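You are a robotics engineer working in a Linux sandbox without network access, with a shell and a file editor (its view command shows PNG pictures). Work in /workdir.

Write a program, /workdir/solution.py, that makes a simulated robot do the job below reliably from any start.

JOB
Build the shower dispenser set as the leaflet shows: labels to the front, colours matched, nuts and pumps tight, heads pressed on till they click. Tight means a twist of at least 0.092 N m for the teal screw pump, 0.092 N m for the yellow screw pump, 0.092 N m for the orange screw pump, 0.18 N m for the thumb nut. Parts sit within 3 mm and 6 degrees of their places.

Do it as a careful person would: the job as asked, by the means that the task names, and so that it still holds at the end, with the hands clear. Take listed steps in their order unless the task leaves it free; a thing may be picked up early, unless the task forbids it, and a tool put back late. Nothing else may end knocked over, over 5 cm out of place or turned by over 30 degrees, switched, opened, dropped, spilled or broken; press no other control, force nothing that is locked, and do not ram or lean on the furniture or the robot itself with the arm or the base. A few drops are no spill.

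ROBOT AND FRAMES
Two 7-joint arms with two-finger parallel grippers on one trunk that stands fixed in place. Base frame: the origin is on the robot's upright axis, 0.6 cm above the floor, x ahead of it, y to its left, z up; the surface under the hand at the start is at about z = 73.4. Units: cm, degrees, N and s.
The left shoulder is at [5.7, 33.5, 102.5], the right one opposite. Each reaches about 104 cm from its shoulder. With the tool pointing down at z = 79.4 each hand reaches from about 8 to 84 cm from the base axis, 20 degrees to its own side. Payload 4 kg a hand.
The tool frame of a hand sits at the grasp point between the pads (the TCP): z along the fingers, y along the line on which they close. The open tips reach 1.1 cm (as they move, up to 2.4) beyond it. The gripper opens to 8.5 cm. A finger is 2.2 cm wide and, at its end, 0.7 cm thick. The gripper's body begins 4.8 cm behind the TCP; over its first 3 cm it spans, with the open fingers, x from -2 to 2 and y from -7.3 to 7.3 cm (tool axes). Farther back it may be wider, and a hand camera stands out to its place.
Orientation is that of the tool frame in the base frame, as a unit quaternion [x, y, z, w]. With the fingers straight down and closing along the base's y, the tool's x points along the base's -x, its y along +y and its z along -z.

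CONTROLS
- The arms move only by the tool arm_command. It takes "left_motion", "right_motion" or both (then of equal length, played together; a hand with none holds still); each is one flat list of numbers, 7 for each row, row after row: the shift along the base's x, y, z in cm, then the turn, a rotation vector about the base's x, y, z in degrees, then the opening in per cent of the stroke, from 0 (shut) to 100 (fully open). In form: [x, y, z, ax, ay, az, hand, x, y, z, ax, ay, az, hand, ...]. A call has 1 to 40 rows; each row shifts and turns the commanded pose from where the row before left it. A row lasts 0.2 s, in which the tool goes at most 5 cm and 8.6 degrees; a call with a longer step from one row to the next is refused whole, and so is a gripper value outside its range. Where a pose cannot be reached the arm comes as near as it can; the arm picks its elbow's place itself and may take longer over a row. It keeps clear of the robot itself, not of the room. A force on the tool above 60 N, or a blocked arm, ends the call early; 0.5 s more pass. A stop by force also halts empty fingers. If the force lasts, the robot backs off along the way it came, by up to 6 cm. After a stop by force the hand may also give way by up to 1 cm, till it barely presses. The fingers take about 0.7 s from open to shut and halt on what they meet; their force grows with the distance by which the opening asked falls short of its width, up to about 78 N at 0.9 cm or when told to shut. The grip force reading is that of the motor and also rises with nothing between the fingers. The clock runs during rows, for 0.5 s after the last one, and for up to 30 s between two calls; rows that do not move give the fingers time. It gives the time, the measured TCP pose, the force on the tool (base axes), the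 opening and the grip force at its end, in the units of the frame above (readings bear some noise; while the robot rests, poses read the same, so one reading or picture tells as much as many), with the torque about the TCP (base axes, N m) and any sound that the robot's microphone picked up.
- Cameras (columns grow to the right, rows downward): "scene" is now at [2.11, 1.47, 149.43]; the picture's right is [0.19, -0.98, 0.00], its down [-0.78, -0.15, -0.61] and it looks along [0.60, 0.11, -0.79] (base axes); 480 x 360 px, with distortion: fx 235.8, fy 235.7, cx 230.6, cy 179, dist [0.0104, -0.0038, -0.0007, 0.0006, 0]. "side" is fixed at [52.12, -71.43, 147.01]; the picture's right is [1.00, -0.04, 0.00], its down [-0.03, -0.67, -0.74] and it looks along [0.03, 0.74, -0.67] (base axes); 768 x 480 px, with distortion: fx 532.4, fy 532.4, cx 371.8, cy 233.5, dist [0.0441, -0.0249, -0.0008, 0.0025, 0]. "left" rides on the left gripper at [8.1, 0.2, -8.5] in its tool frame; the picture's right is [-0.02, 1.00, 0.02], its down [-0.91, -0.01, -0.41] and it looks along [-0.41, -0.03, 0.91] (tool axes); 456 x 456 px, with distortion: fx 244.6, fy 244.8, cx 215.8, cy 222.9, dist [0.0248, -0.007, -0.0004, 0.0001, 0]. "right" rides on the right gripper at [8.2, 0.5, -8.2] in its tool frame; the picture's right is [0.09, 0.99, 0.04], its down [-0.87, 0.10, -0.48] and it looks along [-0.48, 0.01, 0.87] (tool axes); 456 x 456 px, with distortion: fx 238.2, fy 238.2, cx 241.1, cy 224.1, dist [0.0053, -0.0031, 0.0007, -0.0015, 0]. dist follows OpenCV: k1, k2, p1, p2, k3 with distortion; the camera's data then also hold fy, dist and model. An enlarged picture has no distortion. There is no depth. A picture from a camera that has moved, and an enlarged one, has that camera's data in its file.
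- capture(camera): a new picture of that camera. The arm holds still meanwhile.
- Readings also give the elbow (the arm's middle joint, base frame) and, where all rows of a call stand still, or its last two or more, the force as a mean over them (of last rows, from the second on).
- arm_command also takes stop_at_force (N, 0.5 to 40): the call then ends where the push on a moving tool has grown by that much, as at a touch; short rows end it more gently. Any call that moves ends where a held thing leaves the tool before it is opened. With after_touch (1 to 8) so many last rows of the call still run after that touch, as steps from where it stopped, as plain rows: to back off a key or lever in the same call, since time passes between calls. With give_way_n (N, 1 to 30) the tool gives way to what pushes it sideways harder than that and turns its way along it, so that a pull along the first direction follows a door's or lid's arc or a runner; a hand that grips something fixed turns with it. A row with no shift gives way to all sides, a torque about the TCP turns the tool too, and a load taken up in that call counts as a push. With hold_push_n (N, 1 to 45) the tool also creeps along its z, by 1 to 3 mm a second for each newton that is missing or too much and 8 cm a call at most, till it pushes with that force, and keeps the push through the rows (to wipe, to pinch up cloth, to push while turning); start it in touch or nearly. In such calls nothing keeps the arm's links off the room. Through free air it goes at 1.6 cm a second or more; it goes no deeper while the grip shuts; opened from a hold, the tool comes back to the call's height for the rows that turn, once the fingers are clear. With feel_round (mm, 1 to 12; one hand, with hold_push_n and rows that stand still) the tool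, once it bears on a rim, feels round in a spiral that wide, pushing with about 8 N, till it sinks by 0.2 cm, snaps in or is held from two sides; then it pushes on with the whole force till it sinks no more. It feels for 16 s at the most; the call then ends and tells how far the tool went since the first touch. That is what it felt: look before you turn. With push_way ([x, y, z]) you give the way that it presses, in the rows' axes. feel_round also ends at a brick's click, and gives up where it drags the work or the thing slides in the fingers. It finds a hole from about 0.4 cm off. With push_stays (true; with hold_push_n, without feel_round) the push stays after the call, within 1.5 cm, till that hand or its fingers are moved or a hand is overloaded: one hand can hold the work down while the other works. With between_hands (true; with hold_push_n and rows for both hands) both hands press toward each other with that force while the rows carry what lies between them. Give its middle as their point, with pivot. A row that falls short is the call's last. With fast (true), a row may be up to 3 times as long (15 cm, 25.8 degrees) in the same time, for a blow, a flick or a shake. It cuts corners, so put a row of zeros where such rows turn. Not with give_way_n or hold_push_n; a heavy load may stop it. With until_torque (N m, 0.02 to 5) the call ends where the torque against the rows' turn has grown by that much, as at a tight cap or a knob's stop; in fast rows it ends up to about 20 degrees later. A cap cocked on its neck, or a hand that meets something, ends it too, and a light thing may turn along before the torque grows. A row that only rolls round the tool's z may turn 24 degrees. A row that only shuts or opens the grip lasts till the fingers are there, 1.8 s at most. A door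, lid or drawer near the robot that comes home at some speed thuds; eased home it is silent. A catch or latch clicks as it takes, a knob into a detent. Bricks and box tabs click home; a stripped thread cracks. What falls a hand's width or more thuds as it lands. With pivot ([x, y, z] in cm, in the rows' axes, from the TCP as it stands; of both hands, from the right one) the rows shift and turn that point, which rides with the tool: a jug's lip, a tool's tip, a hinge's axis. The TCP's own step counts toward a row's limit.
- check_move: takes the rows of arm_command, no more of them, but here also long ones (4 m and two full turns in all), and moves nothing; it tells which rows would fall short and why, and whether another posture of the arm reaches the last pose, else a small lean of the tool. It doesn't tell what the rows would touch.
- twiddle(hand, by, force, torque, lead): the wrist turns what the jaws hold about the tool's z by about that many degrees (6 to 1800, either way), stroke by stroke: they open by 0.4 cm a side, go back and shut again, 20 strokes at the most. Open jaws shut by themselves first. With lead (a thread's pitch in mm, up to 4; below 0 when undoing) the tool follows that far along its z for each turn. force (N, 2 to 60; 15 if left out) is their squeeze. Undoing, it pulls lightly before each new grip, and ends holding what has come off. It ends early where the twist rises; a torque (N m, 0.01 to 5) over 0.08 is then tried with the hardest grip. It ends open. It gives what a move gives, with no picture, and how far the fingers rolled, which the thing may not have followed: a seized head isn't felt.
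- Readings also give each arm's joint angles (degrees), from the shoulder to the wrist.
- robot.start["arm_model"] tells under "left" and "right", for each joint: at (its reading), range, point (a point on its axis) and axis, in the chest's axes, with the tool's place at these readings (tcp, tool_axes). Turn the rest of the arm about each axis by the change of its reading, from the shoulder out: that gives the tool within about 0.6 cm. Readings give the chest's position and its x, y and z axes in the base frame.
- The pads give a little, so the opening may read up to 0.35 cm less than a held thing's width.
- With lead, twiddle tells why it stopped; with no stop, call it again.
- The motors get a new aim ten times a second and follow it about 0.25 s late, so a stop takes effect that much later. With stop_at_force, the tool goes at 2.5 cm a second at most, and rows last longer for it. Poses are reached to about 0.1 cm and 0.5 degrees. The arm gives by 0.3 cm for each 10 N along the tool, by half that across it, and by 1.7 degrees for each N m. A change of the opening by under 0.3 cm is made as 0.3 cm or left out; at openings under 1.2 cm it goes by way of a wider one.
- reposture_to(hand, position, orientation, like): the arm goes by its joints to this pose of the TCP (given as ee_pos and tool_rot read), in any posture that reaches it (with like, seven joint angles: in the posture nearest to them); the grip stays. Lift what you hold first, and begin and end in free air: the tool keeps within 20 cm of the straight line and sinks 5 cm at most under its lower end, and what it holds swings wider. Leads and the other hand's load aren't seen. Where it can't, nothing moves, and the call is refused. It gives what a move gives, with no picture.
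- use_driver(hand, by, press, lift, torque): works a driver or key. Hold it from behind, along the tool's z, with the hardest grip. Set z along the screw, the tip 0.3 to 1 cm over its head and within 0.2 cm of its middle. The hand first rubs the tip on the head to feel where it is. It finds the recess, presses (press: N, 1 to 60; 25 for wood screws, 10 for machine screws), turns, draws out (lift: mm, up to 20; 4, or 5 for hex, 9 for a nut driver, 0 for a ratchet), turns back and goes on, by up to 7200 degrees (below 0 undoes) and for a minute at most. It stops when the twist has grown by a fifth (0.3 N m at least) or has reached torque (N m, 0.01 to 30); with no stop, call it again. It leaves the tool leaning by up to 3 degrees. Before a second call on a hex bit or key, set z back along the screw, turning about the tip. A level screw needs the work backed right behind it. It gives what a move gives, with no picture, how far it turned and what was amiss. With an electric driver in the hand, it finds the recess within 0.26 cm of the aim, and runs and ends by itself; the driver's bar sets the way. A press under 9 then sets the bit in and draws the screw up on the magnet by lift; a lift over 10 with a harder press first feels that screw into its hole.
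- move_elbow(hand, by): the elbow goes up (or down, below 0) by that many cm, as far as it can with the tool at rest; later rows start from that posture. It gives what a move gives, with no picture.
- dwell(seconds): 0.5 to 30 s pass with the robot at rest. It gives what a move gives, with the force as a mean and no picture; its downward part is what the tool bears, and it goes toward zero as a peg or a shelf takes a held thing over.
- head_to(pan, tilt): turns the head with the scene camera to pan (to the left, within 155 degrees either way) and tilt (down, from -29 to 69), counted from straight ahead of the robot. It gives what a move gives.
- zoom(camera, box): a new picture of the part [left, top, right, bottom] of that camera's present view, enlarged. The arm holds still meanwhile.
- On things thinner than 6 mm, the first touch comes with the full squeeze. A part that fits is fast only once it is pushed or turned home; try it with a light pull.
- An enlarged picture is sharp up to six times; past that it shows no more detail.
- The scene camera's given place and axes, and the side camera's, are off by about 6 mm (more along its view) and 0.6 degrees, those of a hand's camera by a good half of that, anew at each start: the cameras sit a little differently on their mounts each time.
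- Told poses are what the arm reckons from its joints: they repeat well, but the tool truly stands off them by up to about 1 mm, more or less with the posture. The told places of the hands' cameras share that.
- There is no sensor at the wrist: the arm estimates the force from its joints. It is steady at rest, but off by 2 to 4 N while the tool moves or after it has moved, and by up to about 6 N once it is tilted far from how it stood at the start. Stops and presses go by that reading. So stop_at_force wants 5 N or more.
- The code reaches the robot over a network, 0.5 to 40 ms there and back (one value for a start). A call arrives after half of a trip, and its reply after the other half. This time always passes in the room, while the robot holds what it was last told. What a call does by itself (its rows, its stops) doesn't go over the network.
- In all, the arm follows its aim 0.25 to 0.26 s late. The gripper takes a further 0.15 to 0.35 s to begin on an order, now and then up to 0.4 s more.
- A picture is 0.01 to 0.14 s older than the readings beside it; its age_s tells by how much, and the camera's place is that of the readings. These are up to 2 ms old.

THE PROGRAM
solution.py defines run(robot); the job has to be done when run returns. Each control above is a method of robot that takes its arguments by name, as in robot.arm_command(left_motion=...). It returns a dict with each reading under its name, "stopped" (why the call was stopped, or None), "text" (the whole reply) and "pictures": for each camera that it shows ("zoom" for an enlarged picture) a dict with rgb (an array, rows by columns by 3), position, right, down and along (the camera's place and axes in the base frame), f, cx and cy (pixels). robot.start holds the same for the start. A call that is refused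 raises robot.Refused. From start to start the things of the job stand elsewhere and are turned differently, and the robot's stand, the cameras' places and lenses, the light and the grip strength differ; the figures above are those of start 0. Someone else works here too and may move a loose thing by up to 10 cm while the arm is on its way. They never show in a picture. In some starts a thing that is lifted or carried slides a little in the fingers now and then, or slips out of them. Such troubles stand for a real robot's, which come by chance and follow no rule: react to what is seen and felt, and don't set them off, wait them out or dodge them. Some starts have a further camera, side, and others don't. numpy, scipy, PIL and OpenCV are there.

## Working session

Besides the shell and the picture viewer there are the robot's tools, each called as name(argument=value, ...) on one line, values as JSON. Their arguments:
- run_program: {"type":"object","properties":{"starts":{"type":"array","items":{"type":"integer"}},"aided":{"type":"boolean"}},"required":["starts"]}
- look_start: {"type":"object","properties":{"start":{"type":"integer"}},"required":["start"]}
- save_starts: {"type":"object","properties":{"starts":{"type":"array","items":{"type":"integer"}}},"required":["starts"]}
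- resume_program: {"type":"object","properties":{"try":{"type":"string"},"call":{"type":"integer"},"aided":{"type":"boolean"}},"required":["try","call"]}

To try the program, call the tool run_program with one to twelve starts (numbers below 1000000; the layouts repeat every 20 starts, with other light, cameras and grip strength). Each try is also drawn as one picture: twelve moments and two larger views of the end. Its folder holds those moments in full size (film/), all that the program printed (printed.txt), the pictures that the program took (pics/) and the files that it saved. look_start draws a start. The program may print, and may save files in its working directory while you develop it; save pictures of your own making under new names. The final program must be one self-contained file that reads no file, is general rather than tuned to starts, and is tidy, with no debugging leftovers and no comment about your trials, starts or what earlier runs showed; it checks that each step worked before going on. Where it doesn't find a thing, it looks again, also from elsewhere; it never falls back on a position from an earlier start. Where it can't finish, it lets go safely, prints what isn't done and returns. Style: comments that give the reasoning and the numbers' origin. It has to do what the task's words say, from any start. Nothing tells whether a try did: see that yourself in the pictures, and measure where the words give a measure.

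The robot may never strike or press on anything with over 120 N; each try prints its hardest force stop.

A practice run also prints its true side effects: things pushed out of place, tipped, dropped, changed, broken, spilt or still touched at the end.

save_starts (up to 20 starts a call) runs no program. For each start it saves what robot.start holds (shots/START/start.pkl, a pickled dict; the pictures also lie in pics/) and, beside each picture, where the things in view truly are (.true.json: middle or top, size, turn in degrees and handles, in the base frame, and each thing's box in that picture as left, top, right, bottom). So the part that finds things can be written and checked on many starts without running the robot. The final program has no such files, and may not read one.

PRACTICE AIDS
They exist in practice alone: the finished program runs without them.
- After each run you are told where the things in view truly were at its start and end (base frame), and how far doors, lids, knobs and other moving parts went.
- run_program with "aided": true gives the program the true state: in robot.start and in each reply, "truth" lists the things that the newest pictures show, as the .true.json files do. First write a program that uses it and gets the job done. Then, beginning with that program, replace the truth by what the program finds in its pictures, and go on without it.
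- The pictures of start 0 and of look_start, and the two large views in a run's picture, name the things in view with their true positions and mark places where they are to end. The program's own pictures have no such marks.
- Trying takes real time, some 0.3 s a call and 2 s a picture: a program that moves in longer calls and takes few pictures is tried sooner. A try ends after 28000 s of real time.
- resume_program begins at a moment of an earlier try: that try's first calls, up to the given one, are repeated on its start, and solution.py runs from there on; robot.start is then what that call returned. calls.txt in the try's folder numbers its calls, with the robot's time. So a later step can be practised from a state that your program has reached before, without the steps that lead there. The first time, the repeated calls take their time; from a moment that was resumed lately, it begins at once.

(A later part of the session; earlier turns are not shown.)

```bash
cd /workdir && cat src/f_plan.py
```

```text
# ---------------------------------------------------------------- the parts and the bench

@dataclasses.dataclass
class Hold:
    """A way to grip a part, from any side round the line on which the fingers close."""
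    point: tuple            # between the pads
    yaws: tuple             # of the tool; at 0 the fingers close along the part's y. None: they close along its z
    width: float
    depth: float = 0.6      # how far the finger tips go past the point, coming from the part's top
    cost: float = 0.0


@dataclasses.dataclass(eq=False)
class Kind:
    """How a kind of thing lies about, and is taken and put in; lengths are in its own frame."""
    shape: Shape
    period: float           # degrees after which its outline is the same again; 0 if it is round
    lies: tuple = ()        # rotation vectors: the ways in which it can rest, other than upright
    perch: float = 0.0      # how high over the table its lowest point is, as it is laid out
    holds: tuple = ()
    makeshifts: tuple = ()  # further holds, only good for moving it about the table
    entry: float = 0.0      # how far it travels down after it first meets its seat
    lift: float = 2.0       # how far it has to go straight up when it is taken
    drop: float = 0.0       # how far above its seat it is let go
    lead: float = 0.0       # of its thread, which begins `drop` above the seat
    tight: float = 0.0      # the twist that the job asks for, N m

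    def lift_at(self, pose):
        return 2.0 if upset(pose) else self.lift


ENDWISE, ANY_WAY = (0, 180), range(0, 360, 15)
# A flat part that lies on its face is raised on end, a little past upright, and tips onto its feet from there.
FLIPS = ((0, 80, 0), (0, -80, 0), (0, 180, 0))

STAND = Kind(stand_shape(), 360)
RACK = Kind(rack_shape(), 180)
REST = Kind(rest_shape(), 180)
LEAFLET = Kind(leaflet_shape(), 360)
CARTON = Kind(carton_shape(), 360, ((0, 90, 0), (0, -90, 0), (-90, 0, 0)))
# No finger fits between the dish and the pockets, so the dish is held by its front wall.
DISH = Kind(dish_shape(), 180, FLIPS, entry=0.4,
            holds=(*(Hold((0, y, 0.95), ENDWISE, 0.29, 0.43) for y in (-1.985, 1.985)),
                   *(Hold((x, 0, 0.7), ENDWISE, 4.24, 0.5, 2) for x in (-7, 7))))
# The grid ends nearly flush in the dish, whose walls guide it over the last few millimetres.
GRID = Kind(grid_shape(), 180, FLIPS, entry=1.0, drop=0.5,
            holds=tuple(Hold((x, 0, 1.05), ENDWISE, 3.44, 0.33, abs(x) / 2) for x in (0, -6.7, 6.7)))
FLASK = Kind(flask_shape(), 90, ((90, 0, 0),), entry=2.6, lift=3.0,
             holds=(Hold((0, 0, 7.3), (0, 90, 180, 270), 4.4, 1.3), Hold((0, 0, 10.0), ANY_WAY, 2.33, 0.85, 1.5)),
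             makeshifts=(Hold((0, 0, 3.5), (0, 90, 180, 270), 4.4, cost=2),))
# The bar is held where the finger tips can pass between two flasks.
BAR = Kind(bar_shape(), 180, perch=REST_TOP, entry=1.9,
           holds=tuple(Hold((x, 0, 0.25), ENDWISE, 3.84, 0.5) for x in (-PITCH / 2, PITCH / 2)),
           makeshifts=tuple(Hold((x, 0, 0.25), ENDWISE, 3.84, 0.5, 2) for x in (-9, 0, 9)))
NUT = Kind(nut_shape(), 0, ((90, 0, 0),), entry=1.05, drop=0.6, lead=0.1, tight=0.18,
           holds=(Hold((0, 0, 0.7), ANY_WAY, 2.38, 0.5),), makeshifts=(Hold((0, 0, 0.58), None, 1.16, cost=1),))
PUMP = Kind(pump_shape(), 0, ((82, 0, 0),), RACK_TOP - TUBE, entry=TUBE + 1.3, lift=TUBE + 1.0, drop=0.75, lead=0.3,
            tight=0.092, holds=(Hold((0, 0, 0.9), ANY_WAY, 2.86, 0.65),),
            makeshifts=(Hold((0, 0, 2.9), ANY_WAY, 0.78, cost=2), Hold((0, 0, -1.3), ANY_WAY, 1.1, cost=2),
                        *(Hold((0, 0, z), ANY_WAY, 0.44, cost=-z) for z in (-4, -7))))
# A head on its side rests on the tip of its spout, which then dips by 13 degrees; it is righted gripped from back to tip.
HEAD = Kind(head_shape(), 360, (*(turn_of(turn((13, 0, 0)) @ turn((0, y, 0))) for y in (90, -90)), (0, 180, 0)), entry=0.9,
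            holds=(Hold((0, 0, 1.0), (90, 270, 70, 110, 250, 290), 2.1, 0.75),),
            makeshifts=(Hold((0, -1.08, 1.3), (5, -5, 175, 185), 4.3, 1.05, 1),
                        Hold((0, -1.08, 1.3), (13, -13, 167, 193), 4.3, 1.05, 3), Hold((0, 0, 0.92), None, 1.83, cost=1),
                        Hold((0, -2.6, 1.37), None, 0.49, cost=2), Hold((0, -2.6, 1.37), (90, 270), 0.66, cost=2)))

HEADROOM = 17.5         # cm over the table: the finished set, the tallest loose thing, is about 15 cm high


@dataclasses.dataclass(eq=False)
class Thing:
    name: str
    kind: Kind
    paint: str
    body: Body = None       # None while it is in a hand or lost
    fast: bool = False      # whether it has clicked or been screwed on
    tried: tuple = ()       # tool poses at which a hand has gone for it; a further try had better be a different one

    def repeats(self, tools):
        """How often each of these tool poses has been tried, to within 1.5 cm and 25 degrees."""
        return sum((norm(tools.p - tried.p) < 1.5) & (norm(norm(tools.R - tried.R)) < 0.6) for tried in self.tried)


@dataclasses.dataclass
class Grasp:
    arm: Arm
    tool: Pose
    width: float
    cost: float = 0.0
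    goal: Pose = None
    spare: float = 0.0      # how much wider than the part the fingers are opened


@dataclasses.dataclass
class Brace:
    arm: Arm
    way: list               # tool poses: clear of the stand, beside the bar, against it
    cost: float


def upset(pose):
    """0 for a thing that stands upright, 1 on its side, 2 on its head."""
    return int(np.searchsorted([25, 135], pose.tilt))


def pinch_pose(point, yaw, lean, depth, width):
    """The tool pose that has the point between the pads and the lowest finger corner `depth` under it.

    The tool leans about its closing line; a pad's corners have a radius of 0.5 cm, 0.6 cm off its middle.
    """
    axes = tool_pose(point, yaw, -lean * heading(yaw + 90))
    fingers, sine, cosine = axes.R[:, 2], abs(np.sin(np.radians(lean))), np.cos(np.radians(lean))
    if cosine < 0.49:       # from the side or from below: only a fallen thing is taken so
        return axes.moved((0.7 - tip_reach(width)) * fingers)
    beyond = (depth - 0.6 * sine - 0.5 * (1 - cosine)) / cosine
    return axes.moved((beyond - tip_reach(width)) * fingers + 0.6 * fingers * [1, 1, 0])


def lowest_tip(tool, width):
    across, closing, along = np.moveaxis(abs(tool.R[..., 2, :]), -1, 0)
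    return tool.p[..., 2] - (tip_reach(width) - 0.5) * along - 0.6 * across - 0.5 - (width / 2 + 0.7) * closing


@functools.cache
def holds_of(kind, size, makeshifts):
    """All ways to grip a part: tool poses in its frame, widths and costs."""
    ways = [(Pose(size * np.array(hold.point), turn((0 if hold.yaws else 90, 0, 0)))
             @ pinch_pose((0, 0, 0), yaw, lean, size * hold.depth, size * hold.width), size * hold.width, hold.cost)
            for hold in kind.holds + kind.makeshifts * makeshifts for yaw in hold.yaws or ENDWISE
            for lean in np.arange(-180, 180, 7.5)]
    tools, widths, costs = zip(*ways)
    return stacked(tools), np.array(widths), np.array(costs)


def arm_balls(arm, tool, width):
    """Balls (rows of centre and radius) that cover the forearm and the hand, but for its finger tips.

    The forearm is 12 cm thick. It is taken as twice that at the elbow, whose place the arm picks itself.
    """
    hand = hand_balls(round(width, 1))
    hand = hand[hand[:, 3] > 0.5]
    forearm = arm.shoulder + arm.wrist(tool) - np.outer(np.linspace(0, arm.lower, 6), arm.forearm(tool))
    return np.column_stack([np.vstack([tool(hand[:, :3]), forearm]), np.r_[hand[:, 3], np.linspace(6.5, 12.5, 6)]])


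def gap_between(balls, others):
    return (cdist(balls[:, :3], others[:, :3]) - balls[:, 3:] - others[:, 3]).min()


def longest_run(flags):
    """The indices of the longest unbroken run of true flags."""
    runs, count = ndimage.label(flags)
    return max((np.flatnonzero(runs == 1 + k) for k in range(count)), key=len, default=[])


def strain(arm, tools, rise, most_askew=0.6):
    """A cost that grows as the tool leans or comes near the arm's limits, here or `rise` higher; infinite beyond them."""
    lean, askew = 180 - tools.tilt, abs(tools.R[..., 2, 1])
    slack = np.minimum(arm.slack(tools), arm.slack(tools.raised(rise)))
    cost = (0.5 * (lean > 1) + lean / 20 + 8 * askew + np.maximum(0, 3 - slack) / 6
            + np.maximum(0, abs(arm.roll(tools) - 180) - 110) / 40)
    return np.where(arm.can_reach(tools) & arm.can_reach(tools.raised(rise)) & (lean < 63) & (askew < most_askew), cost, np.inf)


class Bench:
    """Where everything is believed to be, and what that leaves free for the arms."""

    def __init__(self, arms, things):
        self.arms, self.things = arms, things
        self.table = 74.0       # its height: about as stated, till the stand has been measured
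        self.top = None         # an outline within which there surely is table
        self.stand = None       # with the solids of all that has been built into it

    def other(self, arm):
        return self.arms[arm is self.arms[0]]

    def bodies(self, but=None):
        known = [self.stand, *(thing.body for thing in self.things)]
        return [body for body in known if body is not None and body is not but]

    def room(self, points, but=None):
        """The distance from each point to the nearest thing."""
        return np.min([body.distance(points) for body in self.bodies(but)], 0)

    def feet(self, area, perch, step, but=None):
        """Places in the area on which something may rest: at this height over the table or, if None, on any level face."""
        spots = lattice(*(np.arange(low, high, step) for low, high in area), [self.table + (perch or 0)])
        places = [spots]
        for body in self.bodies(but) if perch is None else ():
            local = body.local(spots)[:, :2]
            for low, high in body.shape.boxes * bool(body.pose.tilt < 5):
                face = spots[((low[:2] < local) & (local < high[:2])).all(1)] * [1, 1, 0] + body(high)[2] * UP
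                places.append(face[body.distance(face + 0.5 * UP) > 0.3])
        return np.vstack(places)

    def in_sight(self, points, eye, but):
        return ~np.any([body.hides(points, eye, 0.3) for body in self.bodies(but)], 0)

    def clearance(self, tools, width, load=None, but=None):
        """For each tool pose, the least gap (5 cm at most) of the hand and its load to the things around."""
        balls = hand_balls(round(width, 1))
        if load is not None:
            edges = load.shape.samples[::8]
            balls = np.vstack([balls, np.column_stack([load(edges[:, :3]), abs(edges[:, 9])])])
        centres = np.array([tool(balls[:, :3]) for tool in tools])
        radii = np.broadcast_to(balls[:, 3], centres.shape[:2])
        # Only the finger tips and the load may come near the table.
        gaps = np.where(radii > 0.8, centres[..., 2] - radii - self.table, 5.0)
        for body in self.bodies(but):
            corners = body.corners
            near = np.maximum(corners.min(0) - centres, centres - corners.max(0)).max(2) < radii + 5
            if near.any():
                gaps[near] = np.minimum(gaps[near], body.distance(centres[near]) - radii[near])
        return np.minimum(gaps.min(1), 5.0)

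    def inside_top(self, points):
        """How far inside the known part of the table each point lies."""
        return np.array([cv2.pointPolygonTest(self.top, point[:2].tolist(), True) for point in points])

    def cruising(self, arm, pose, height=HEADROOM):
        """The pose raised till the fingers and their load are at least this high over the table."""
        hang = 2.6 if arm.load is None else max(2.6, pose.p[2] - pose(arm.load.corners)[:, 2].min())
        return arm.drawn_in(pose.at_height(max(pose.p[2], self.table + height + hang)))

    def ways(self, arm, end):
        """Lists of poses that take the arm up, across and down to the end pose; low and straight ways come first."""
        # A load is carried no higher than it has to be: a fall from low down does no harm.
        heights = [4.5, 9.0, 14.3] * (arm.load is not None) + [HEADROOM + extra for extra in (0, 5, 10, 16)]
        detours = [(0, np.zeros(3)), *((share, by * heading(angle)) for share, by in ((0.5, 9), (1, 10), (0.01, 11), (0.5, 18))
                                       for angle in range(0, 360, 45))]
        for height, (share, aside) in sorted(itertools.product(heights, detours), key=lambda o: o[0] + 0.4 * norm(o[1][1])):
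            way = [self.cruising(arm, arm.pose, height), self.cruising(arm, end, height), end]
            if share:
                across = list(arm.legs(way))[1]
                way.insert(1, across[int(share * (len(across) - 1))].moved(aside))
            yield [b for a, b in zip([arm.pose] + way, way) if norm(step_between(a, b)) > 0.01] or [end]

    def route(self, arm, end):
        """The first way to the end pose that keeps 2 cm from everything, or else the one that comes nearest to that."""
        best, other = (-np.inf, None), self.other(arm)
        in_the_way = arm_balls(other, other.pose, other.width)
        for way in self.ways(arm, end):
            path = stacked([pose for leg in arm.legs(way, 2.0) for pose in leg])
            room = arm.slack(path).min() + 0.6
            if arm.load is not None:
                inside = self.inside_top(path.p)
                room = min(room, inside.min() + 2 - min(0, inside[0], inside[-1]))
            if room < best[0]:
                continue
            gaps = np.minimum(self.clearance(path, arm.width, arm.load),
                              [gap_between(arm_balls(arm, pose, arm.width), in_the_way) for pose in path])
            # Near its ends, a way can't have much more room than they have.
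            near_ends = [gaps[k] - 0.1 - 0.25 * abs(gaps[k]) + norm(path.p - path.p[k]) / 8 for k in (0, -1)]
            room = min(room, (gaps - np.minimum(2.0, np.min(near_ends, 0))).min())
            if room > 0:
                return way
            if gaps.min() > min(0.1, gaps[0] - 0.1, gaps[-1] - 0.1):
                best = max(best, (room, way), key=lambda option: option[0])
        if best[1] is None:
            raise Setback(f"the {arm.side} arm has no free way")
        return best[1]

    def off_floor(self, tools, widths, body):
        """The tool poses, raised where the finger tips would scrape what the body lies on. The bar's rest is open."""
        floor = self.table if body.shape is BAR.shape else max(self.table, body.foot)
        return tools.raised(np.maximum(0, floor + 0.12 - lowest_tip(tools, widths)))

    def cramping(self, tool, width, rise, but):
        """A cost for lack of room round a grasp and on the way up from it; infinite if there is none."""
        gaps = self.clearance([tool.raised(by) for by in (0, 1.3, 1.3 + rise / 2, 1.3 + rise)], width, but=but)
        # At the grasp itself the tips are always close over whatever the part rests on.
        return np.inf if gaps.min() < 0.02 else max(0, 1.5 - gaps[1:].min())

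    def plan(self, part, pose, goals, seated):
        """The easiest grasp with which one arm can take the part from the pose to one of the goals, or None."""
        kind, body = part.kind, part.body
        entry, drop = (kind.entry, kind.drop) if seated else (2.0, 0.0)
        holds, widths, costs = holds_of(kind, body.size, not seated)
        tools = self.off_floor(pose @ holds, widths, body.at(pose))
        taking = costs + part.repeats(tools) + np.array([strain(arm, tools, kind.lift_at(pose) + 1) for arm in self.arms])
        usable = np.isfinite(taking).any(0)
        tools, widths, taking = tools[usable], widths[usable], taking[:, usable]
        ends = stacked(goals)[None] @ (pose.inv() @ tools)[:, None]
        totals = taking[..., None] + np.array([strain(arm, ends, entry + 1.5) for arm in self.arms])
        totals += norm(stacked(goals).p - pose.p) / 40 * (not seated)

        @functools.cache
        def cramping_to_take(k):
            balls = hand_balls(round(widths[k], 1))
            gaps = body.at(pose).distance(tools[k](balls[:, :3])) - balls[:, 3]
            if gaps[balls[:, 3] > 0.8].min() < 0.1:     # the part itself is in the hand's way
                return np.inf, 0
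            return min((2 * self.cramping(tools[k], widths[k] + spare, 7, body) + cost, spare) for spare, cost in ((2.0, 0), (0.7, 4)))

        best = Grasp(None, None, 0, np.inf)
        for a, k, g in zip(*np.unravel_index(np.argsort(totals, None, "stable")[:3000], totals.shape)):
            if totals[a, k, g] >= best.cost - 0.1:
                break
            cost, spare = cramping_to_take(k)
            cost += totals[a, k, g]
            if cost < best.cost - 0.1:
                cost += self.cramping(ends[k, g].raised(drop), widths[k] + 0.3, entry, body)
                if cost < best.cost:
                    best = Grasp(self.arms[a], tools[k], widths[k], cost, goals[g], spare)
        return best if best.arm else None

    def free_places(self, part, body, level):
        """Poses, upset to this level, in which the part's body could be set down: at roomy spots nearby, in easy reach."""
        spots = lattice(range(100), range(-60, 80), [self.table + 0.5])
        room = np.minimum(self.inside_top(spots) + 1, self.room(spots, body))

        def room_at(points):
            return sample(room.reshape(100, -1), points[:, 1::-1] + [60, 0]).min()

        above = Pose(spots + 20 * UP, np.broadcast_to(FINGERS_DOWN, (len(spots), 3, 3)))
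        merit = np.minimum(room, 7) + np.clip(np.min([arm.slack(above) for arm in self.arms], 0), -20, 6) / 3
        merit = np.where(room < 2.5, -np.inf, merit - norm(spots - body.pose.p) / 25)
        lies = [lie for lie in map(turn, ((0, 0, 0), *part.kind.lies)) if upset(Pose(R=lie)) == level]
        places = []
        for _ in range(8):
            spot = spots[merit.argmax()]
            merit[norm(spots - spot) < 8] = -np.inf
            for lie, yaw in itertools.product(lies, range(0, 360, 30)):
                there = body.at(Pose(R=turn(yaw * UP) @ lie))
                there = there.at(there.pose.moved(spot - there.corners.mean(0))).put_on(self.table)
                if room_at(there(there.shape.samples[:, :3])) > 1.5:
                    places.append(there.pose)
        if not places:
            raise Setback("there is no room to set it down")
        return places

    def plan_move(self, part, goals, seated):
        """The next move toward one of the goals: straight there or, if that is hard, to a free place first."""
        best = self.plan(part, part.body.pose, goals, seated)
        level = max(upset(part.body.pose), part.kind is PUMP)       # a pump cannot stand on the table
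        if best is None or best.cost > 5 + 6 * level:
            for place in self.free_places(part, part.body, level):
                first = self.plan(part, part.body.pose, [place], False)
                if first and (best is None or first.cost + 3 < best.cost):
                    second = self.plan(part, place, goals, seated)
                    first.cost += 3 + (second.cost if second else np.inf)
                    if first.cost < (best.cost if best else np.inf):
                        best = first
        if best is None:
            raise Setback("neither arm can take it there")
        return best

    def braces(self, arm, part):
        """Ways for the arm to keep the stand from turning with the part: one pad of the open hand against the bar's edge.

        It does not grip, so it can lean both along the bar and across it, out of the other arm's way.
        """
        stand = self.stand
        for x in (-POST_X, -PITCH / 2, PITCH / 2, POST_X):
            lever = x - stand.local(part.body.pose.p)[0]
            # In this frame, on the bar's middle line, the bar would move along y.
            frame = Pose(stand((x, ROW_Y, BAR_SEAT + BAR_THICK / 2)), stand.pose.R @ turn(180 * (lever > 0) * UP))
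            # A pad that leans out by much would lift the bar like a wedge.
            for along, over, yaw in itertools.product(range(-60, 61, 15), (-24, -12, 0, 15, 30, 45), ENDWISE * bool(abs(lever) > 9)):
                R, out = turn((over, 0, 0)) @ turn((0, along, 0)) @ turn(yaw * UP) @ FINGERS_DOWN, turn((over, 0, 0))[:, 1]
                edges = np.array([(0, 1.92, -0.25), (0, 1.92, 0.25), (0, 1.2, 1.41)])       # the bar's two, and a nut's
                pad = stand.size * (edges[1] + ((edges - edges[1]) @ out).max() * out) + 0.12 * out
                tool = frame @ Pose(pad - STROKE / 2 * out - (tip_reach(STROKE) - 0.9) * R[:, 2], R)
                cost = strain(arm, tool, 4, 0.75) - 6 * abs(out[2]) + 6 * part.repeats(tool)
                beside = tool.moved(0.7 * frame.R @ out)
                if np.isfinite(cost) and self.clearance([tool, *map(beside.backed, range(5))], STROKE).min() > 0:
                    yield Brace(arm, [beside.backed(4), beside, tool], cost / 4 + 10 / abs(lever))

    def plan_screwing(self, part, proud, at_hand):
        """For a part that has `proud` cm to go: the grasp at the start of a stroke, the stroke's angle, and the other hand's brace."""
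        body, hold = part.body, part.kind.holds[0]
        axis, width, best, least = body(hold.point) - proud * UP, body.size * hold.width, None, np.inf
        braces = {arm: sorted(self.braces(self.other(arm), part), key=lambda brace: brace.cost) for arm in self.arms}
        for lean, arm in itertools.product((0, -4, -8, -12, -17, -23), self.arms):
            behind = bearing(axis - arm.shoulder)
            tools = stacked([pinch_pose(axis, behind + roll, lean, body.size * hold.depth, width) for roll in range(310, 49, -10)])
            good = (self.clearance(tools, width + 1.0, but=body) > 0.1) & arm.can_reach(tools.raised(2))
            sweep = [arm_balls(arm, tool, width + 1.0) for tool in tools]
            for brace in braces[arm] * int(good.sum() > 4):
                cost = bool(lean) + abs(lean) / 10 + 0.5 * (arm is not at_hand) + brace.cost
                if cost + 30 / good.sum() >= least:
                    break
                helper = np.vstack([arm_balls(brace.arm, tool, STROKE) for tool in (brace.way[-1], brace.way[0].raised(4))])
                gaps = np.array([gap_between(balls, helper) for balls in sweep])
                for gap, risk in ((5, 0), (2, 1.5), (0, 5)):
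                    run = longest_run(good & (gaps > gap))
                    if len(run) > 4 and (total := cost + risk + 30 / len(run) + max(0, 1 - arm.slack(tools[run[0]]))) < least:
                        best, least = (Grasp(arm, tools[run[0]].raised(proud), width), 10 * (len(run) - 1), brace), total
        if best is None:
            raise Setback("the arms have no room to turn it")
        return best
```

```bash
cd /workdir && cat src/g_look.py
```

```text
# ---------------------------------------------------------------- looking about

COLOURS = ("teal", "yellow", "orange")
AREA = ((20, 105), (-55, 80))       # in x and y: all of the table ahead that an arm can come near


def sliding(kind, pose, shift, degrees, sink=0.0):
    """The doubt about a thing at rest: it can only have slid and turned, though the bar may lie askew on its rest."""
    askew = kind is BAR
    return [shift, shift, max(sink, 0.3 * askew), 3 * askew, 3 * askew, degrees * bool(kind.period or upset(pose)), 0]


def oddness(kind, pose):
    """What to take off the score of a fit in this pose. A flat part looks much the same either way up, but seldom flips."""
    if kind.lies is FLIPS:
        return 0.1 * upset(pose)
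    return float(kind in (FLASK, PUMP) and upset(pose) == 2)


def plainest(kind, pose):
    """Of the poses in which the thing looks the same, the one that is nearest to one of its lies."""
    if kind in (NUT, BAR) and pose.tilt > 90:
        pose = pose @ Pose(R=turn((180, 0, 0)))
    spins = [pose @ upright((0, 0, 0), spin) for spin in range(0, 360 if upset(pose) == 1 else 1, kind.period or 1)]
    return max(spins, key=lambda spun: spun.R[2, 1])


def best_of(rated_bodies):
    return max(rated_bodies, key=lambda pair: pair[1], default=(None, 0.0))


class Lookout:
    """Moves the cameras about and keeps the bench up to date."""

    def __init__(self, robot):
        self.link = Link(robot)
        self.arms = [Arm(self.link, side) for side in ("left", "right")]

        def coloured(name, kind):
            return [Thing(f"{colour} {name}", kind, colour) for colour in COLOURS]

        # Big things come first: what they explain in a picture can't be mistaken for a small thing.
        things = [Thing("leaflet", LEAFLET, "white"), Thing("carton", CARTON, "purple"), *coloured("flask", FLASK),
                  Thing("rack", RACK, "wood"), *coloured("pump", PUMP), Thing("bamboo grid", GRID, "wood"),
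                  Thing("drip dish", DISH, "white"), Thing("lock bar", BAR, "grey"), *coloured("head", HEAD),
                  Thing("first thumb nut", NUT, "brass"), Thing("second thumb nut", NUT, "brass"),
                  Thing("rest", REST, "wood")]
        self.things = {thing.name: thing for thing in things}
        self.bench = Bench(self.arms, things)
        self.doubtful = set()       # things that need a close look before they are touched
        self.order = None           # the colours from left to right
        self.pad_views = {}
        self.pans = [10, -5, 25]    # of the head: the next is taken when the stand is not seen at the first

    def cruise(self, arm, pose):
        if arm.load is None and arm.wound_up:
            arm.unwind(self.bench.table + 37)       # it may sink by 5 cm, and the leaflet is 28 cm high
        arm.move(*self.bench.route(arm, pose), step=ROW_CM if arm.load is None else 2.0)

    def park(self, arm):
        if norm(arm.pose.p - arm.rest.p) > 2:
            self.cruise(arm, arm.rest)

    def park_both(self):
        try:
            for arm in self.arms:
                self.park(arm)
        except Setback:     # the second may be in the way of the first
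            for arm in reversed(self.arms):
                self.park(arm)

    def travel(self, arm, pose):
        self.park(self.bench.other(arm))
        self.cruise(arm, pose)

    def calibrate(self, arm):
        """Find where the hand's camera really sits, from how it sees the finger pads."""
        arm.grip(STROKE)
        # The pads are dark: they stand out best over the table, but something dark may lie behind them.
        for pose in (arm.pose, arm.rest, tool_pose((45, 40 * arm.sign, 104), 90 * arm.sign)):
            if norm(pose.p - arm.pose.p) > 1:
                self.travel(arm, pose)
            width = arm.width
            views = [arm.photo(arm.pose(lattice((-1.7, 1.7), side * (width / 2 + np.array([-0.7, 1.3])),
                                                tip_reach(width) + np.array([-4.3, 0.5])))) for side in (-1, 1)]
            views = [view.within(view.tool) for view in views]
            pads, share = align(Body(pads_shape(width), Pose()), views, [0.8] * 6 + [0])
            if share > 0.65:
                self.pad_views[arm] = views
                return arm.correct_camera(pads.pose.inv(), views)
        raise Setback(f"the {arm.side} camera does not see its fingers")

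    def view_of(self, arm, body, points=None):
        """A picture of the hand's camera, with all that may hide the body in it."""
        view = arm.photo(points)
        view.screens = [*self.bench.bodies(body), Body(hand_shape(view.width), view.tool)]
        if arm.load is not None and body is not arm.load:
            view.screens.append(arm.load.at(view.tool @ arm.load.pose))
        return view

    def tell_colours(self, views):
        x, y, width, depth = cv2.boundingRect(self.bench.top)
        spots = lattice(range(x, x + width), range(y, y + depth), [self.bench.table])
        spots = spots[self.bench.inside_top(spots) > -3]
        if sum(view.shows(spots).sum() for view in views) < 20:
            spots = views[0].on_level(lattice(*[range(8, min(views[0].rgb.shape[:2]), 16)] * 2, [0])[:, :2], self.bench.table)
        table_rgb = median_colour(views, spots)
        for view in views:
            view.paints = Paints(view.rgb, table_rgb)

    def viewpoints(self, point, offsets, arms=None):
        """Pairs of an arm and a clear tool pose from which its camera sees the point, so many cm off to the side."""
        for offset, arm, yaw in itertools.product(offsets, arms or self.arms, range(0, 360, 20)):
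            pose = tool_pose(point + (arm.mount.p[0] - offset) * heading(yaw), yaw).at_height(self.bench.table + HEADROOM + 2.6)
            if arm.can_reach(pose) and self.bench.clearance([pose], STROKE)[0] > 3:
                yield arm, pose

    def go_round(self, point, offsets, side, arms=None, body=None):
        """Take a hand's camera to three viewpoints far apart, one of them near `side`; yields the arm at each.

        If a body is given, nothing else is to hide it from there.
        """
        options = list(self.viewpoints(point, offsets, arms)) or list(self.viewpoints(point, (22, 28), arms))
        if not options:
            raise Setback("neither arm can come near enough to look")
        if body is not None:
            seen = [self.bench.in_sight(body(body.shape.core), pose(arm.mount.p), body).mean() for arm, pose in options]
            options = [option for option, share in zip(options, seen) if share >= 0.8 * max(seen)]
        arm = max(self.arms, key=lambda arm: sum(other is arm for other, _ in options))
        poses = [pose for other, pose in options if other is arm]
        eyes = np.array([pose(arm.mount.p) for pose in poses])
        chosen = [np.argmin(norm(eyes - side))]
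        for _ in range(2):
            chosen.append(np.argmax(np.min([norm(eyes - eyes[k]) for k in chosen], 0)))
        for k in sorted(chosen, key=lambda k: arm.roll(poses[k]), reverse=bool(arm.roll_now > 180)):
            self.travel(arm, poses[k])
            if arm.opening < STROKE:
                arm.grip(STROKE)
            yield arm

    def overview(self):
        """The whole table from the head, put together from six enlarged pictures."""
        self.park_both()
        self.link.call("head_to", pan=self.pans[0], tilt=52)
        size = np.array(self.link.robot.start["pictures"]["scene"]["rgb"].shape[1::-1]) - 1.0
        pictures = [enlarge(self.link, "scene", size * (x, y), 0.17 * size) for y in (0.335, 0.665) for x in (0.171, 0.5, 0.829)]
        view = mosaic([View(picture, told_pose(picture)) for picture in pictures])
        view.paints = Paints(view.rgb, median_colour([view], lattice(range(45, 80, 2), range(-25, 50, 2), [self.bench.table])))
        return view

    def locate(self, thing, body, span, views, doubt, area=AREA, perch=0.0):
        """Fits of the body, with their scores, at the few places where it is likeliest to be."""
        feet = functools.partial(self.bench.feet, area, perch, but=thing.body)
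        guesses = likeliest(level_guesses(body, span, thing.paint, views, feet), 15 // len(views), thing.kind.period)
        return [rated(body.at(pose), views, doubt, thing.paint) for pose in guesses]

    def locate_lying(self, thing, views, fallen, area=AREA):
        """The same for a loose thing, either as it is laid out or in all the ways in which it may have fallen."""
        kind, fits = thing.kind, []
        size = 1.0 if kind is CARTON else self.bench.stand.size
        for lie in ((0, 0, 0),) * (kind is not PUMP or not fallen) + kind.lies * fallen:
            body = Body(kind.shape, Pose(R=turn(lie)), size)
            doubt = sliding(kind, body.pose, 1.3, 12, 0.2 * (len(views) > 1))
            fits += self.locate(thing, body, 360 if upset(body.pose) == 1 else kind.period, views, doubt,
                                area, None if fallen and kind is not CARTON else size * kind.perch)
        return [(body, score - oddness(kind, body.pose)) for body, score in fits]

    def measure_stand(self):
        """Fit the stand from close by with both hands' cameras, and those to it. Returns the views.

        That also gives the table's height and the size of the whole set.
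        """
        stand = self.bench.stand
        by_arm = {arm: [self.view_of(arm, stand, stand.around(1.5)) for offsets in ((17, 12), (2, 6))
                        for _ in self.go_round(stand.pose.p, offsets, stand([0, -20, 30]), [arm])]
                  for arm in self.arms if any(self.viewpoints(stand.pose.p, [6], [arm]))}
        views = sum(by_arm.values(), [])
        stand, share = align(stand, views, [1.8, 1.8, 1.3, 0, 0, 4, 0.06]) if views else (stand, 0)
        if share < 0.3:
            raise Setback("the stand is not where the head's camera saw it")
        self.bench.stand, corrections = adjust_cameras(stand, [(self.pad_views[arm], by_arm[arm]) for arm in by_arm])
        self.bench.table = self.bench.stand.pose.p[2]
        for arm, correction in zip(by_arm, corrections):
            arm.correct_camera(correction, self.pad_views[arm] + by_arm[arm])
        return views

    def refit_stand(self, views):
        stand, share = align(self.bench.stand, views, [1.8, 1.8, 0, 0, 0, 10, 0])
        if share < 0.3:
            raise Setback("the stand has moved")
        self.bench.stand = stand

    def survey(self):
        """Find the stand and every loose thing, or see that they are still where they were."""
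        bench, leaflet, view = self.bench, self.things["leaflet"], self.overview()
        first = self.order is None
        if first:
            # The leaflet's board faces the robot and rises at 59 degrees. Nothing else stands as high as the hands travel.
            board = Body(LEAFLET.shape, upright(bench.table * UP, -150) @ Pose(R=turn((59, 0, 0))), 1.07)
            leaflet.body, _ = best_of(self.locate(leaflet, board, 120, [view], [3, 3, 0, 0, 0, 8, 0.09]))
            bench.stand = Body(STAND.shape, Pose(bench.table * UP), 1.02)
        doubt = [1.5, 1.5, 0, 0, 0, 8, 0.08]
        stand, score = rated(bench.stand, [view], doubt, "black")
        if first or score < 0.35:
            stand, score = best_of([(stand, score), *self.locate(Thing("stand", STAND, "black"), bench.stand, 360, [view], doubt)])
        if score < 0.2 or leaflet.body is None:
            self.pans.append(self.pans.pop(0))
            raise Setback("the stand or the leaflet is not in sight")
        if first:
            bench.stand = stand
            close_views = self.measure_stand()
        else:
            bench.stand = bench.stand.at(stand.pose)
            self.refit_stand([self.view_of(arm, bench.stand, bench.stand.around(1.5))
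                              for arm in self.go_round(stand.pose.p, (17, 10, 2), np.zeros(3))])
        # The stand is now known well enough to correct the place of the head's camera by it.
        seen, _ = align(bench.stand, [view], [2.5, 2.5, 1.5, 0, 0, 2, 0])
        view.pose = bench.stand.pose @ seen.pose.inv() @ view.pose
        leaflet.body, _ = align(leaflet.body.put_on(bench.table), [view], [3, 3, 0, 0, 0, 3, 0.04])
        self.take_stock(view, [thing for thing in bench.things if thing.kind not in (LEAFLET, REST)], first)
        if first:
            if bar := self.things["lock bar"].body:
                rest = Body(REST.shape, upright(bar.pose.p, bar.pose.yaw).at_height(bench.table))
                self.things["rest"].body, _ = rated(rest, [view.behind(bench.bodies())], [1, 1, 0, 0, 0, 32, 0.07], "wood")
            feet = [body.corners[:, :2] for body in bench.bodies(self.things["carton"].body) if body is not leaflet.body]
            bench.top = cv2.convexHull(np.vstack(feet).astype(np.float32))
            self.read_order(view.behind(bench.bodies(leaflet.body)), close_views)

    def take_stock(self, view, things, first):
        """Keep the things that the view shows where they were, and search it for the others."""
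        for thing in things:
            if thing.body is not None:
                body, score = rated(thing.body, [view.behind(self.bench.bodies(thing.body))],
                                    sliding(thing.kind, thing.body.pose, 0.7, 4), thing.paint)
                thing.body = body if score > 0.4 else None
        for thing in things:
            if thing.body is None:
                views, least = [view.behind(self.bench.bodies())], 0.2 if thing in self.doubtful else 0.3
                body, score = best_of(self.locate_lying(thing, views, False))
                if not first or score < 0.5 or thing.kind is CARTON:
                    self.doubtful.add(thing)
                    body, score = best_of([(body, score + 0.05), *self.locate_lying(thing, views, True)])
                thing.body = body if score > least else None

    def read_order(self, overview, stand_views):
        """The colours' order, from the leaflet's view from above, its fourth step, and the strips on the pockets."""
        self.tell_colours(stand_views)
        printed = [[(6.15 + 3.35 * k, 5.8, 0), (13.2 + 1.47 * k, 21.9 - 0.3 * k, 0)] for k in range(3)]
        strips = [self.bench.stand(lattice(x + np.linspace(-2, 2, 9), [ROW_Y - 2.65], [2.9])) for x in (-PITCH, 0, PITCH)]

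        def evidence(k, colour):
            return (painted(overview, colour, self.things["leaflet"].body(printed[k])).sum()
                    + max(painted(view.behind([self.bench.stand]), colour, strips[k]).mean() for view in stand_views))

        self.order = max(itertools.permutations(COLOURS), key=lambda order: sum(map(evidence, range(3), order)))

    def recognise(self, part, views, region, seat):
        """The part's body as it lies in these views of a region, in whatever way and on whatever thing, and its score."""
        bench, kind = self.bench, part.kind
        for thing in bench.things:      # the fingers may have to pass close by these
            if thing is not part and thing.body is not None and thing.body.distance(region.mean(0)[None])[0] < 8:
                body, score = rated(thing.body, [view.behind([screen for screen in view.screens if screen is not thing.body])
                                                 for view in views], sliding(thing.kind, thing.body.pose, 0.8, 3), thing.paint)
                if score > 0.2:
                    thing.body.pose = body.pose
        area, seated = list(zip(region.min(0)[:2], region.max(0)[:2])), Body(kind.shape, seat, bench.stand.size)
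        fits = self.locate_lying(part, views, True, area) + (self.locate_lying(part, views, False, area) if kind.perch else [])
        axes = [*(np.arange(low, high, 0.5) for low, high in area), bench.table + np.arange(0.5, 16, 0.5)]
        cells = np.stack(np.meshgrid(*axes), -1)
        free = bench.room(cells.reshape(-1, 3), part.body).reshape(cells.shape[:3]) > 0.6
        middles = painted_spots(part.paint, views, cells, free)
        if fits and all(norm(best_of(fits)[0].middle - middle) > 1 for middle in middles):
            middles.append(best_of(fits)[0].middle)
        loose = [rated(seated.at(pose), views, [1, 1, 1, 15, 15, 15, 0], part.paint) for middle in middles
                 for pose in likeliest(tumbled_guesses(seated, kind.lies, part.paint, views, middle), 5, kind.period)]
        loose += [rated(body, views, [0.3, 0.3, 0.5, 20, 20, 20, 0], part.paint)
                  for body, _ in (best_of(fits), best_of(loose)) if body is not None]
        # A free fit always finds a few more edges than one that has to lie flat.
        fits += [(body, score - 0.06 - oddness(kind, body.pose)) for body, score in loose]
        if all(low < at < high for at, (low, high) in zip(seat.p, area)):
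            fits.append(rated(seated, views, [0.4, 0.4, 1, 6, 6, 6, 0], part.paint))

        def rests(body):
            edges = body.shape.samples
            gaps = np.minimum(bench.room(body(edges[:, :3]), part.body), body(edges[:, :3])[:, 2] - bench.table)
            # The models of the rack and of the seats have no holes.
            sunk = gaps.min() < -0.5 and kind is not PUMP and norm(body.pose.p - seat.p) > 2
            return not sunk and (gaps - abs(edges[:, 9])).min() < 0.5 + kind.perch

        return best_of(fit for fit in fits if rests(fit[0]))

    def inspect(self, part, region, seat, least):
        """Look at a region from three sides. Returns the part's body as it lies there, or None if it scores too low."""
        place = np.r_[region.mean(0)[:2], self.bench.table]
        if not any(self.viewpoints(place, [22])):
            return None
        views = [self.view_of(arm, part.body, region) for arm in self.go_round(place, (16, 11, 6), np.zeros(3), body=part.body)]
        self.tell_colours(views)
        body, score = self.recognise(part, views, region, seat)
        return body.at(plainest(part.kind, body.pose)).put_on(max(body.foot, self.bench.table)) if score > least else None

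    def find(self, part, last_seen, seat):
        """Make sure how the part lies: look where it is believed to be, where it was last, and then all over the table."""
        x, y, width, depth = cv2.boundingRect(self.bench.top)
        spots = lattice(range(x + 6, x + width + 6, 22), range(y, y + depth + 11, 22), [self.bench.table])
        last_seen = np.r_[last_seen[:2], self.bench.table]
        for spot in (None, last_seen, *spots[np.argsort(norm(spots - last_seen))]):
            if spot is not None:
                part.body = self.inspect(part, spot + lattice((-13, 13), (-13, 13), [0]), seat, 0.2)
            if part.body is not None:
                part.body = self.inspect(part, part.body.around(3), seat, 0.33)
            if part.body is not None:
                self.doubtful.discard(part)
                return
        raise Setback("it is nowhere to be seen")

    def faces_shown(self, flask, eye, shows):
        """For the front of a flask and the faces on from it: points on a label's upper half, points just above it,
        and how well they show.
        """
        for k in range(4):
            face = flask.at(flask.pose @ upright((0, 0, 0), 90 * k))
            on, above = (face(lattice(np.linspace(-1.1, 1.1, 5), [-2.21], zs)) for zs in (np.linspace(5.6, 7.2, 5), (7.9, 8.2)))
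            facing = face.pose.R[:, 1] @ unit(on.mean(0) - eye)
            on, above = on[shows(on)], above[shows(above)]
            # The gloss hides the colour at flat angles.
            yield on, above, facing * (facing > 0.22 and len(on) >= 10 and len(above) >= 3)

    def label_votes(self, part, view):
        """For each face of a flask: above 0 if the view shows the white label on it, below 0 if the flask's colour."""
        self.tell_colours([view])

        def paleness(on, above):
            there, own = (view.paints.tint(view.project(points)) for points in (on, above))
            # A bare face has over 0.8 of the tint that it has higher up, a label under 0.6.
            return np.clip((0.7 * own - there) @ own / 0.015, -1, 1)

        return np.array([facing and facing * paleness(on, above)
                         for on, above, facing in self.faces_shown(part.body, view.pose.p, view.shows)])

    def read_label(self, part):
        """Look round a flask till its label's face is known, and make that its front. Returns whether that worked."""
        votes, options = np.zeros(4), list(self.viewpoints(part.body.pose.p, (12, 19, 26)))

        def gain(option):
            arm, pose = option
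            eye = pose(arm.mount.p)
            faces = self.faces_shown(part.body, eye, lambda points: self.bench.in_sight(points, eye, part.body))
            return np.minimum([facing for _, _, facing in faces], 0.4) @ (votes > -0.15) * (1 - norm(pose.p - arm.pose.p) / 600)

        for _ in range(4):
            if not options or gain(best := max(options, key=gain)) == 0:
                break
            options.remove(best)
            arm, pose = best
            self.travel(arm, pose)
            arm.grip(STROKE)
            votes += self.label_votes(part, self.look(arm, part, 1.5, 10))
            if votes.max() > 0.15 or (np.sort(votes)[2] < -0.15 and votes.max() >= 0):
                part.body = part.body.at(part.body.pose @ upright((0, 0, 0), 90 * votes.argmax()))
                return True
        return False

    def look(self, arm, part, shift, degrees, sink=0.0):
        """See that the part is about where it was, and where exactly."""
        region = part.body.around(shift)
        if part.kind is PUMP and not upset(part.body.pose):
            region[:, 2] = np.maximum(region[:, 2], part.body.pose.p[2])      # its tube is out of sight
        view = self.view_of(arm, part.body, region)
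        body, share = align(part.body, [view], sliding(part.kind, part.body.pose, shift, degrees, sink))
        part.body = body if share > 0.38 else None
        if part.body is None:
            raise Setback("it is no longer where it was")
        return view
```

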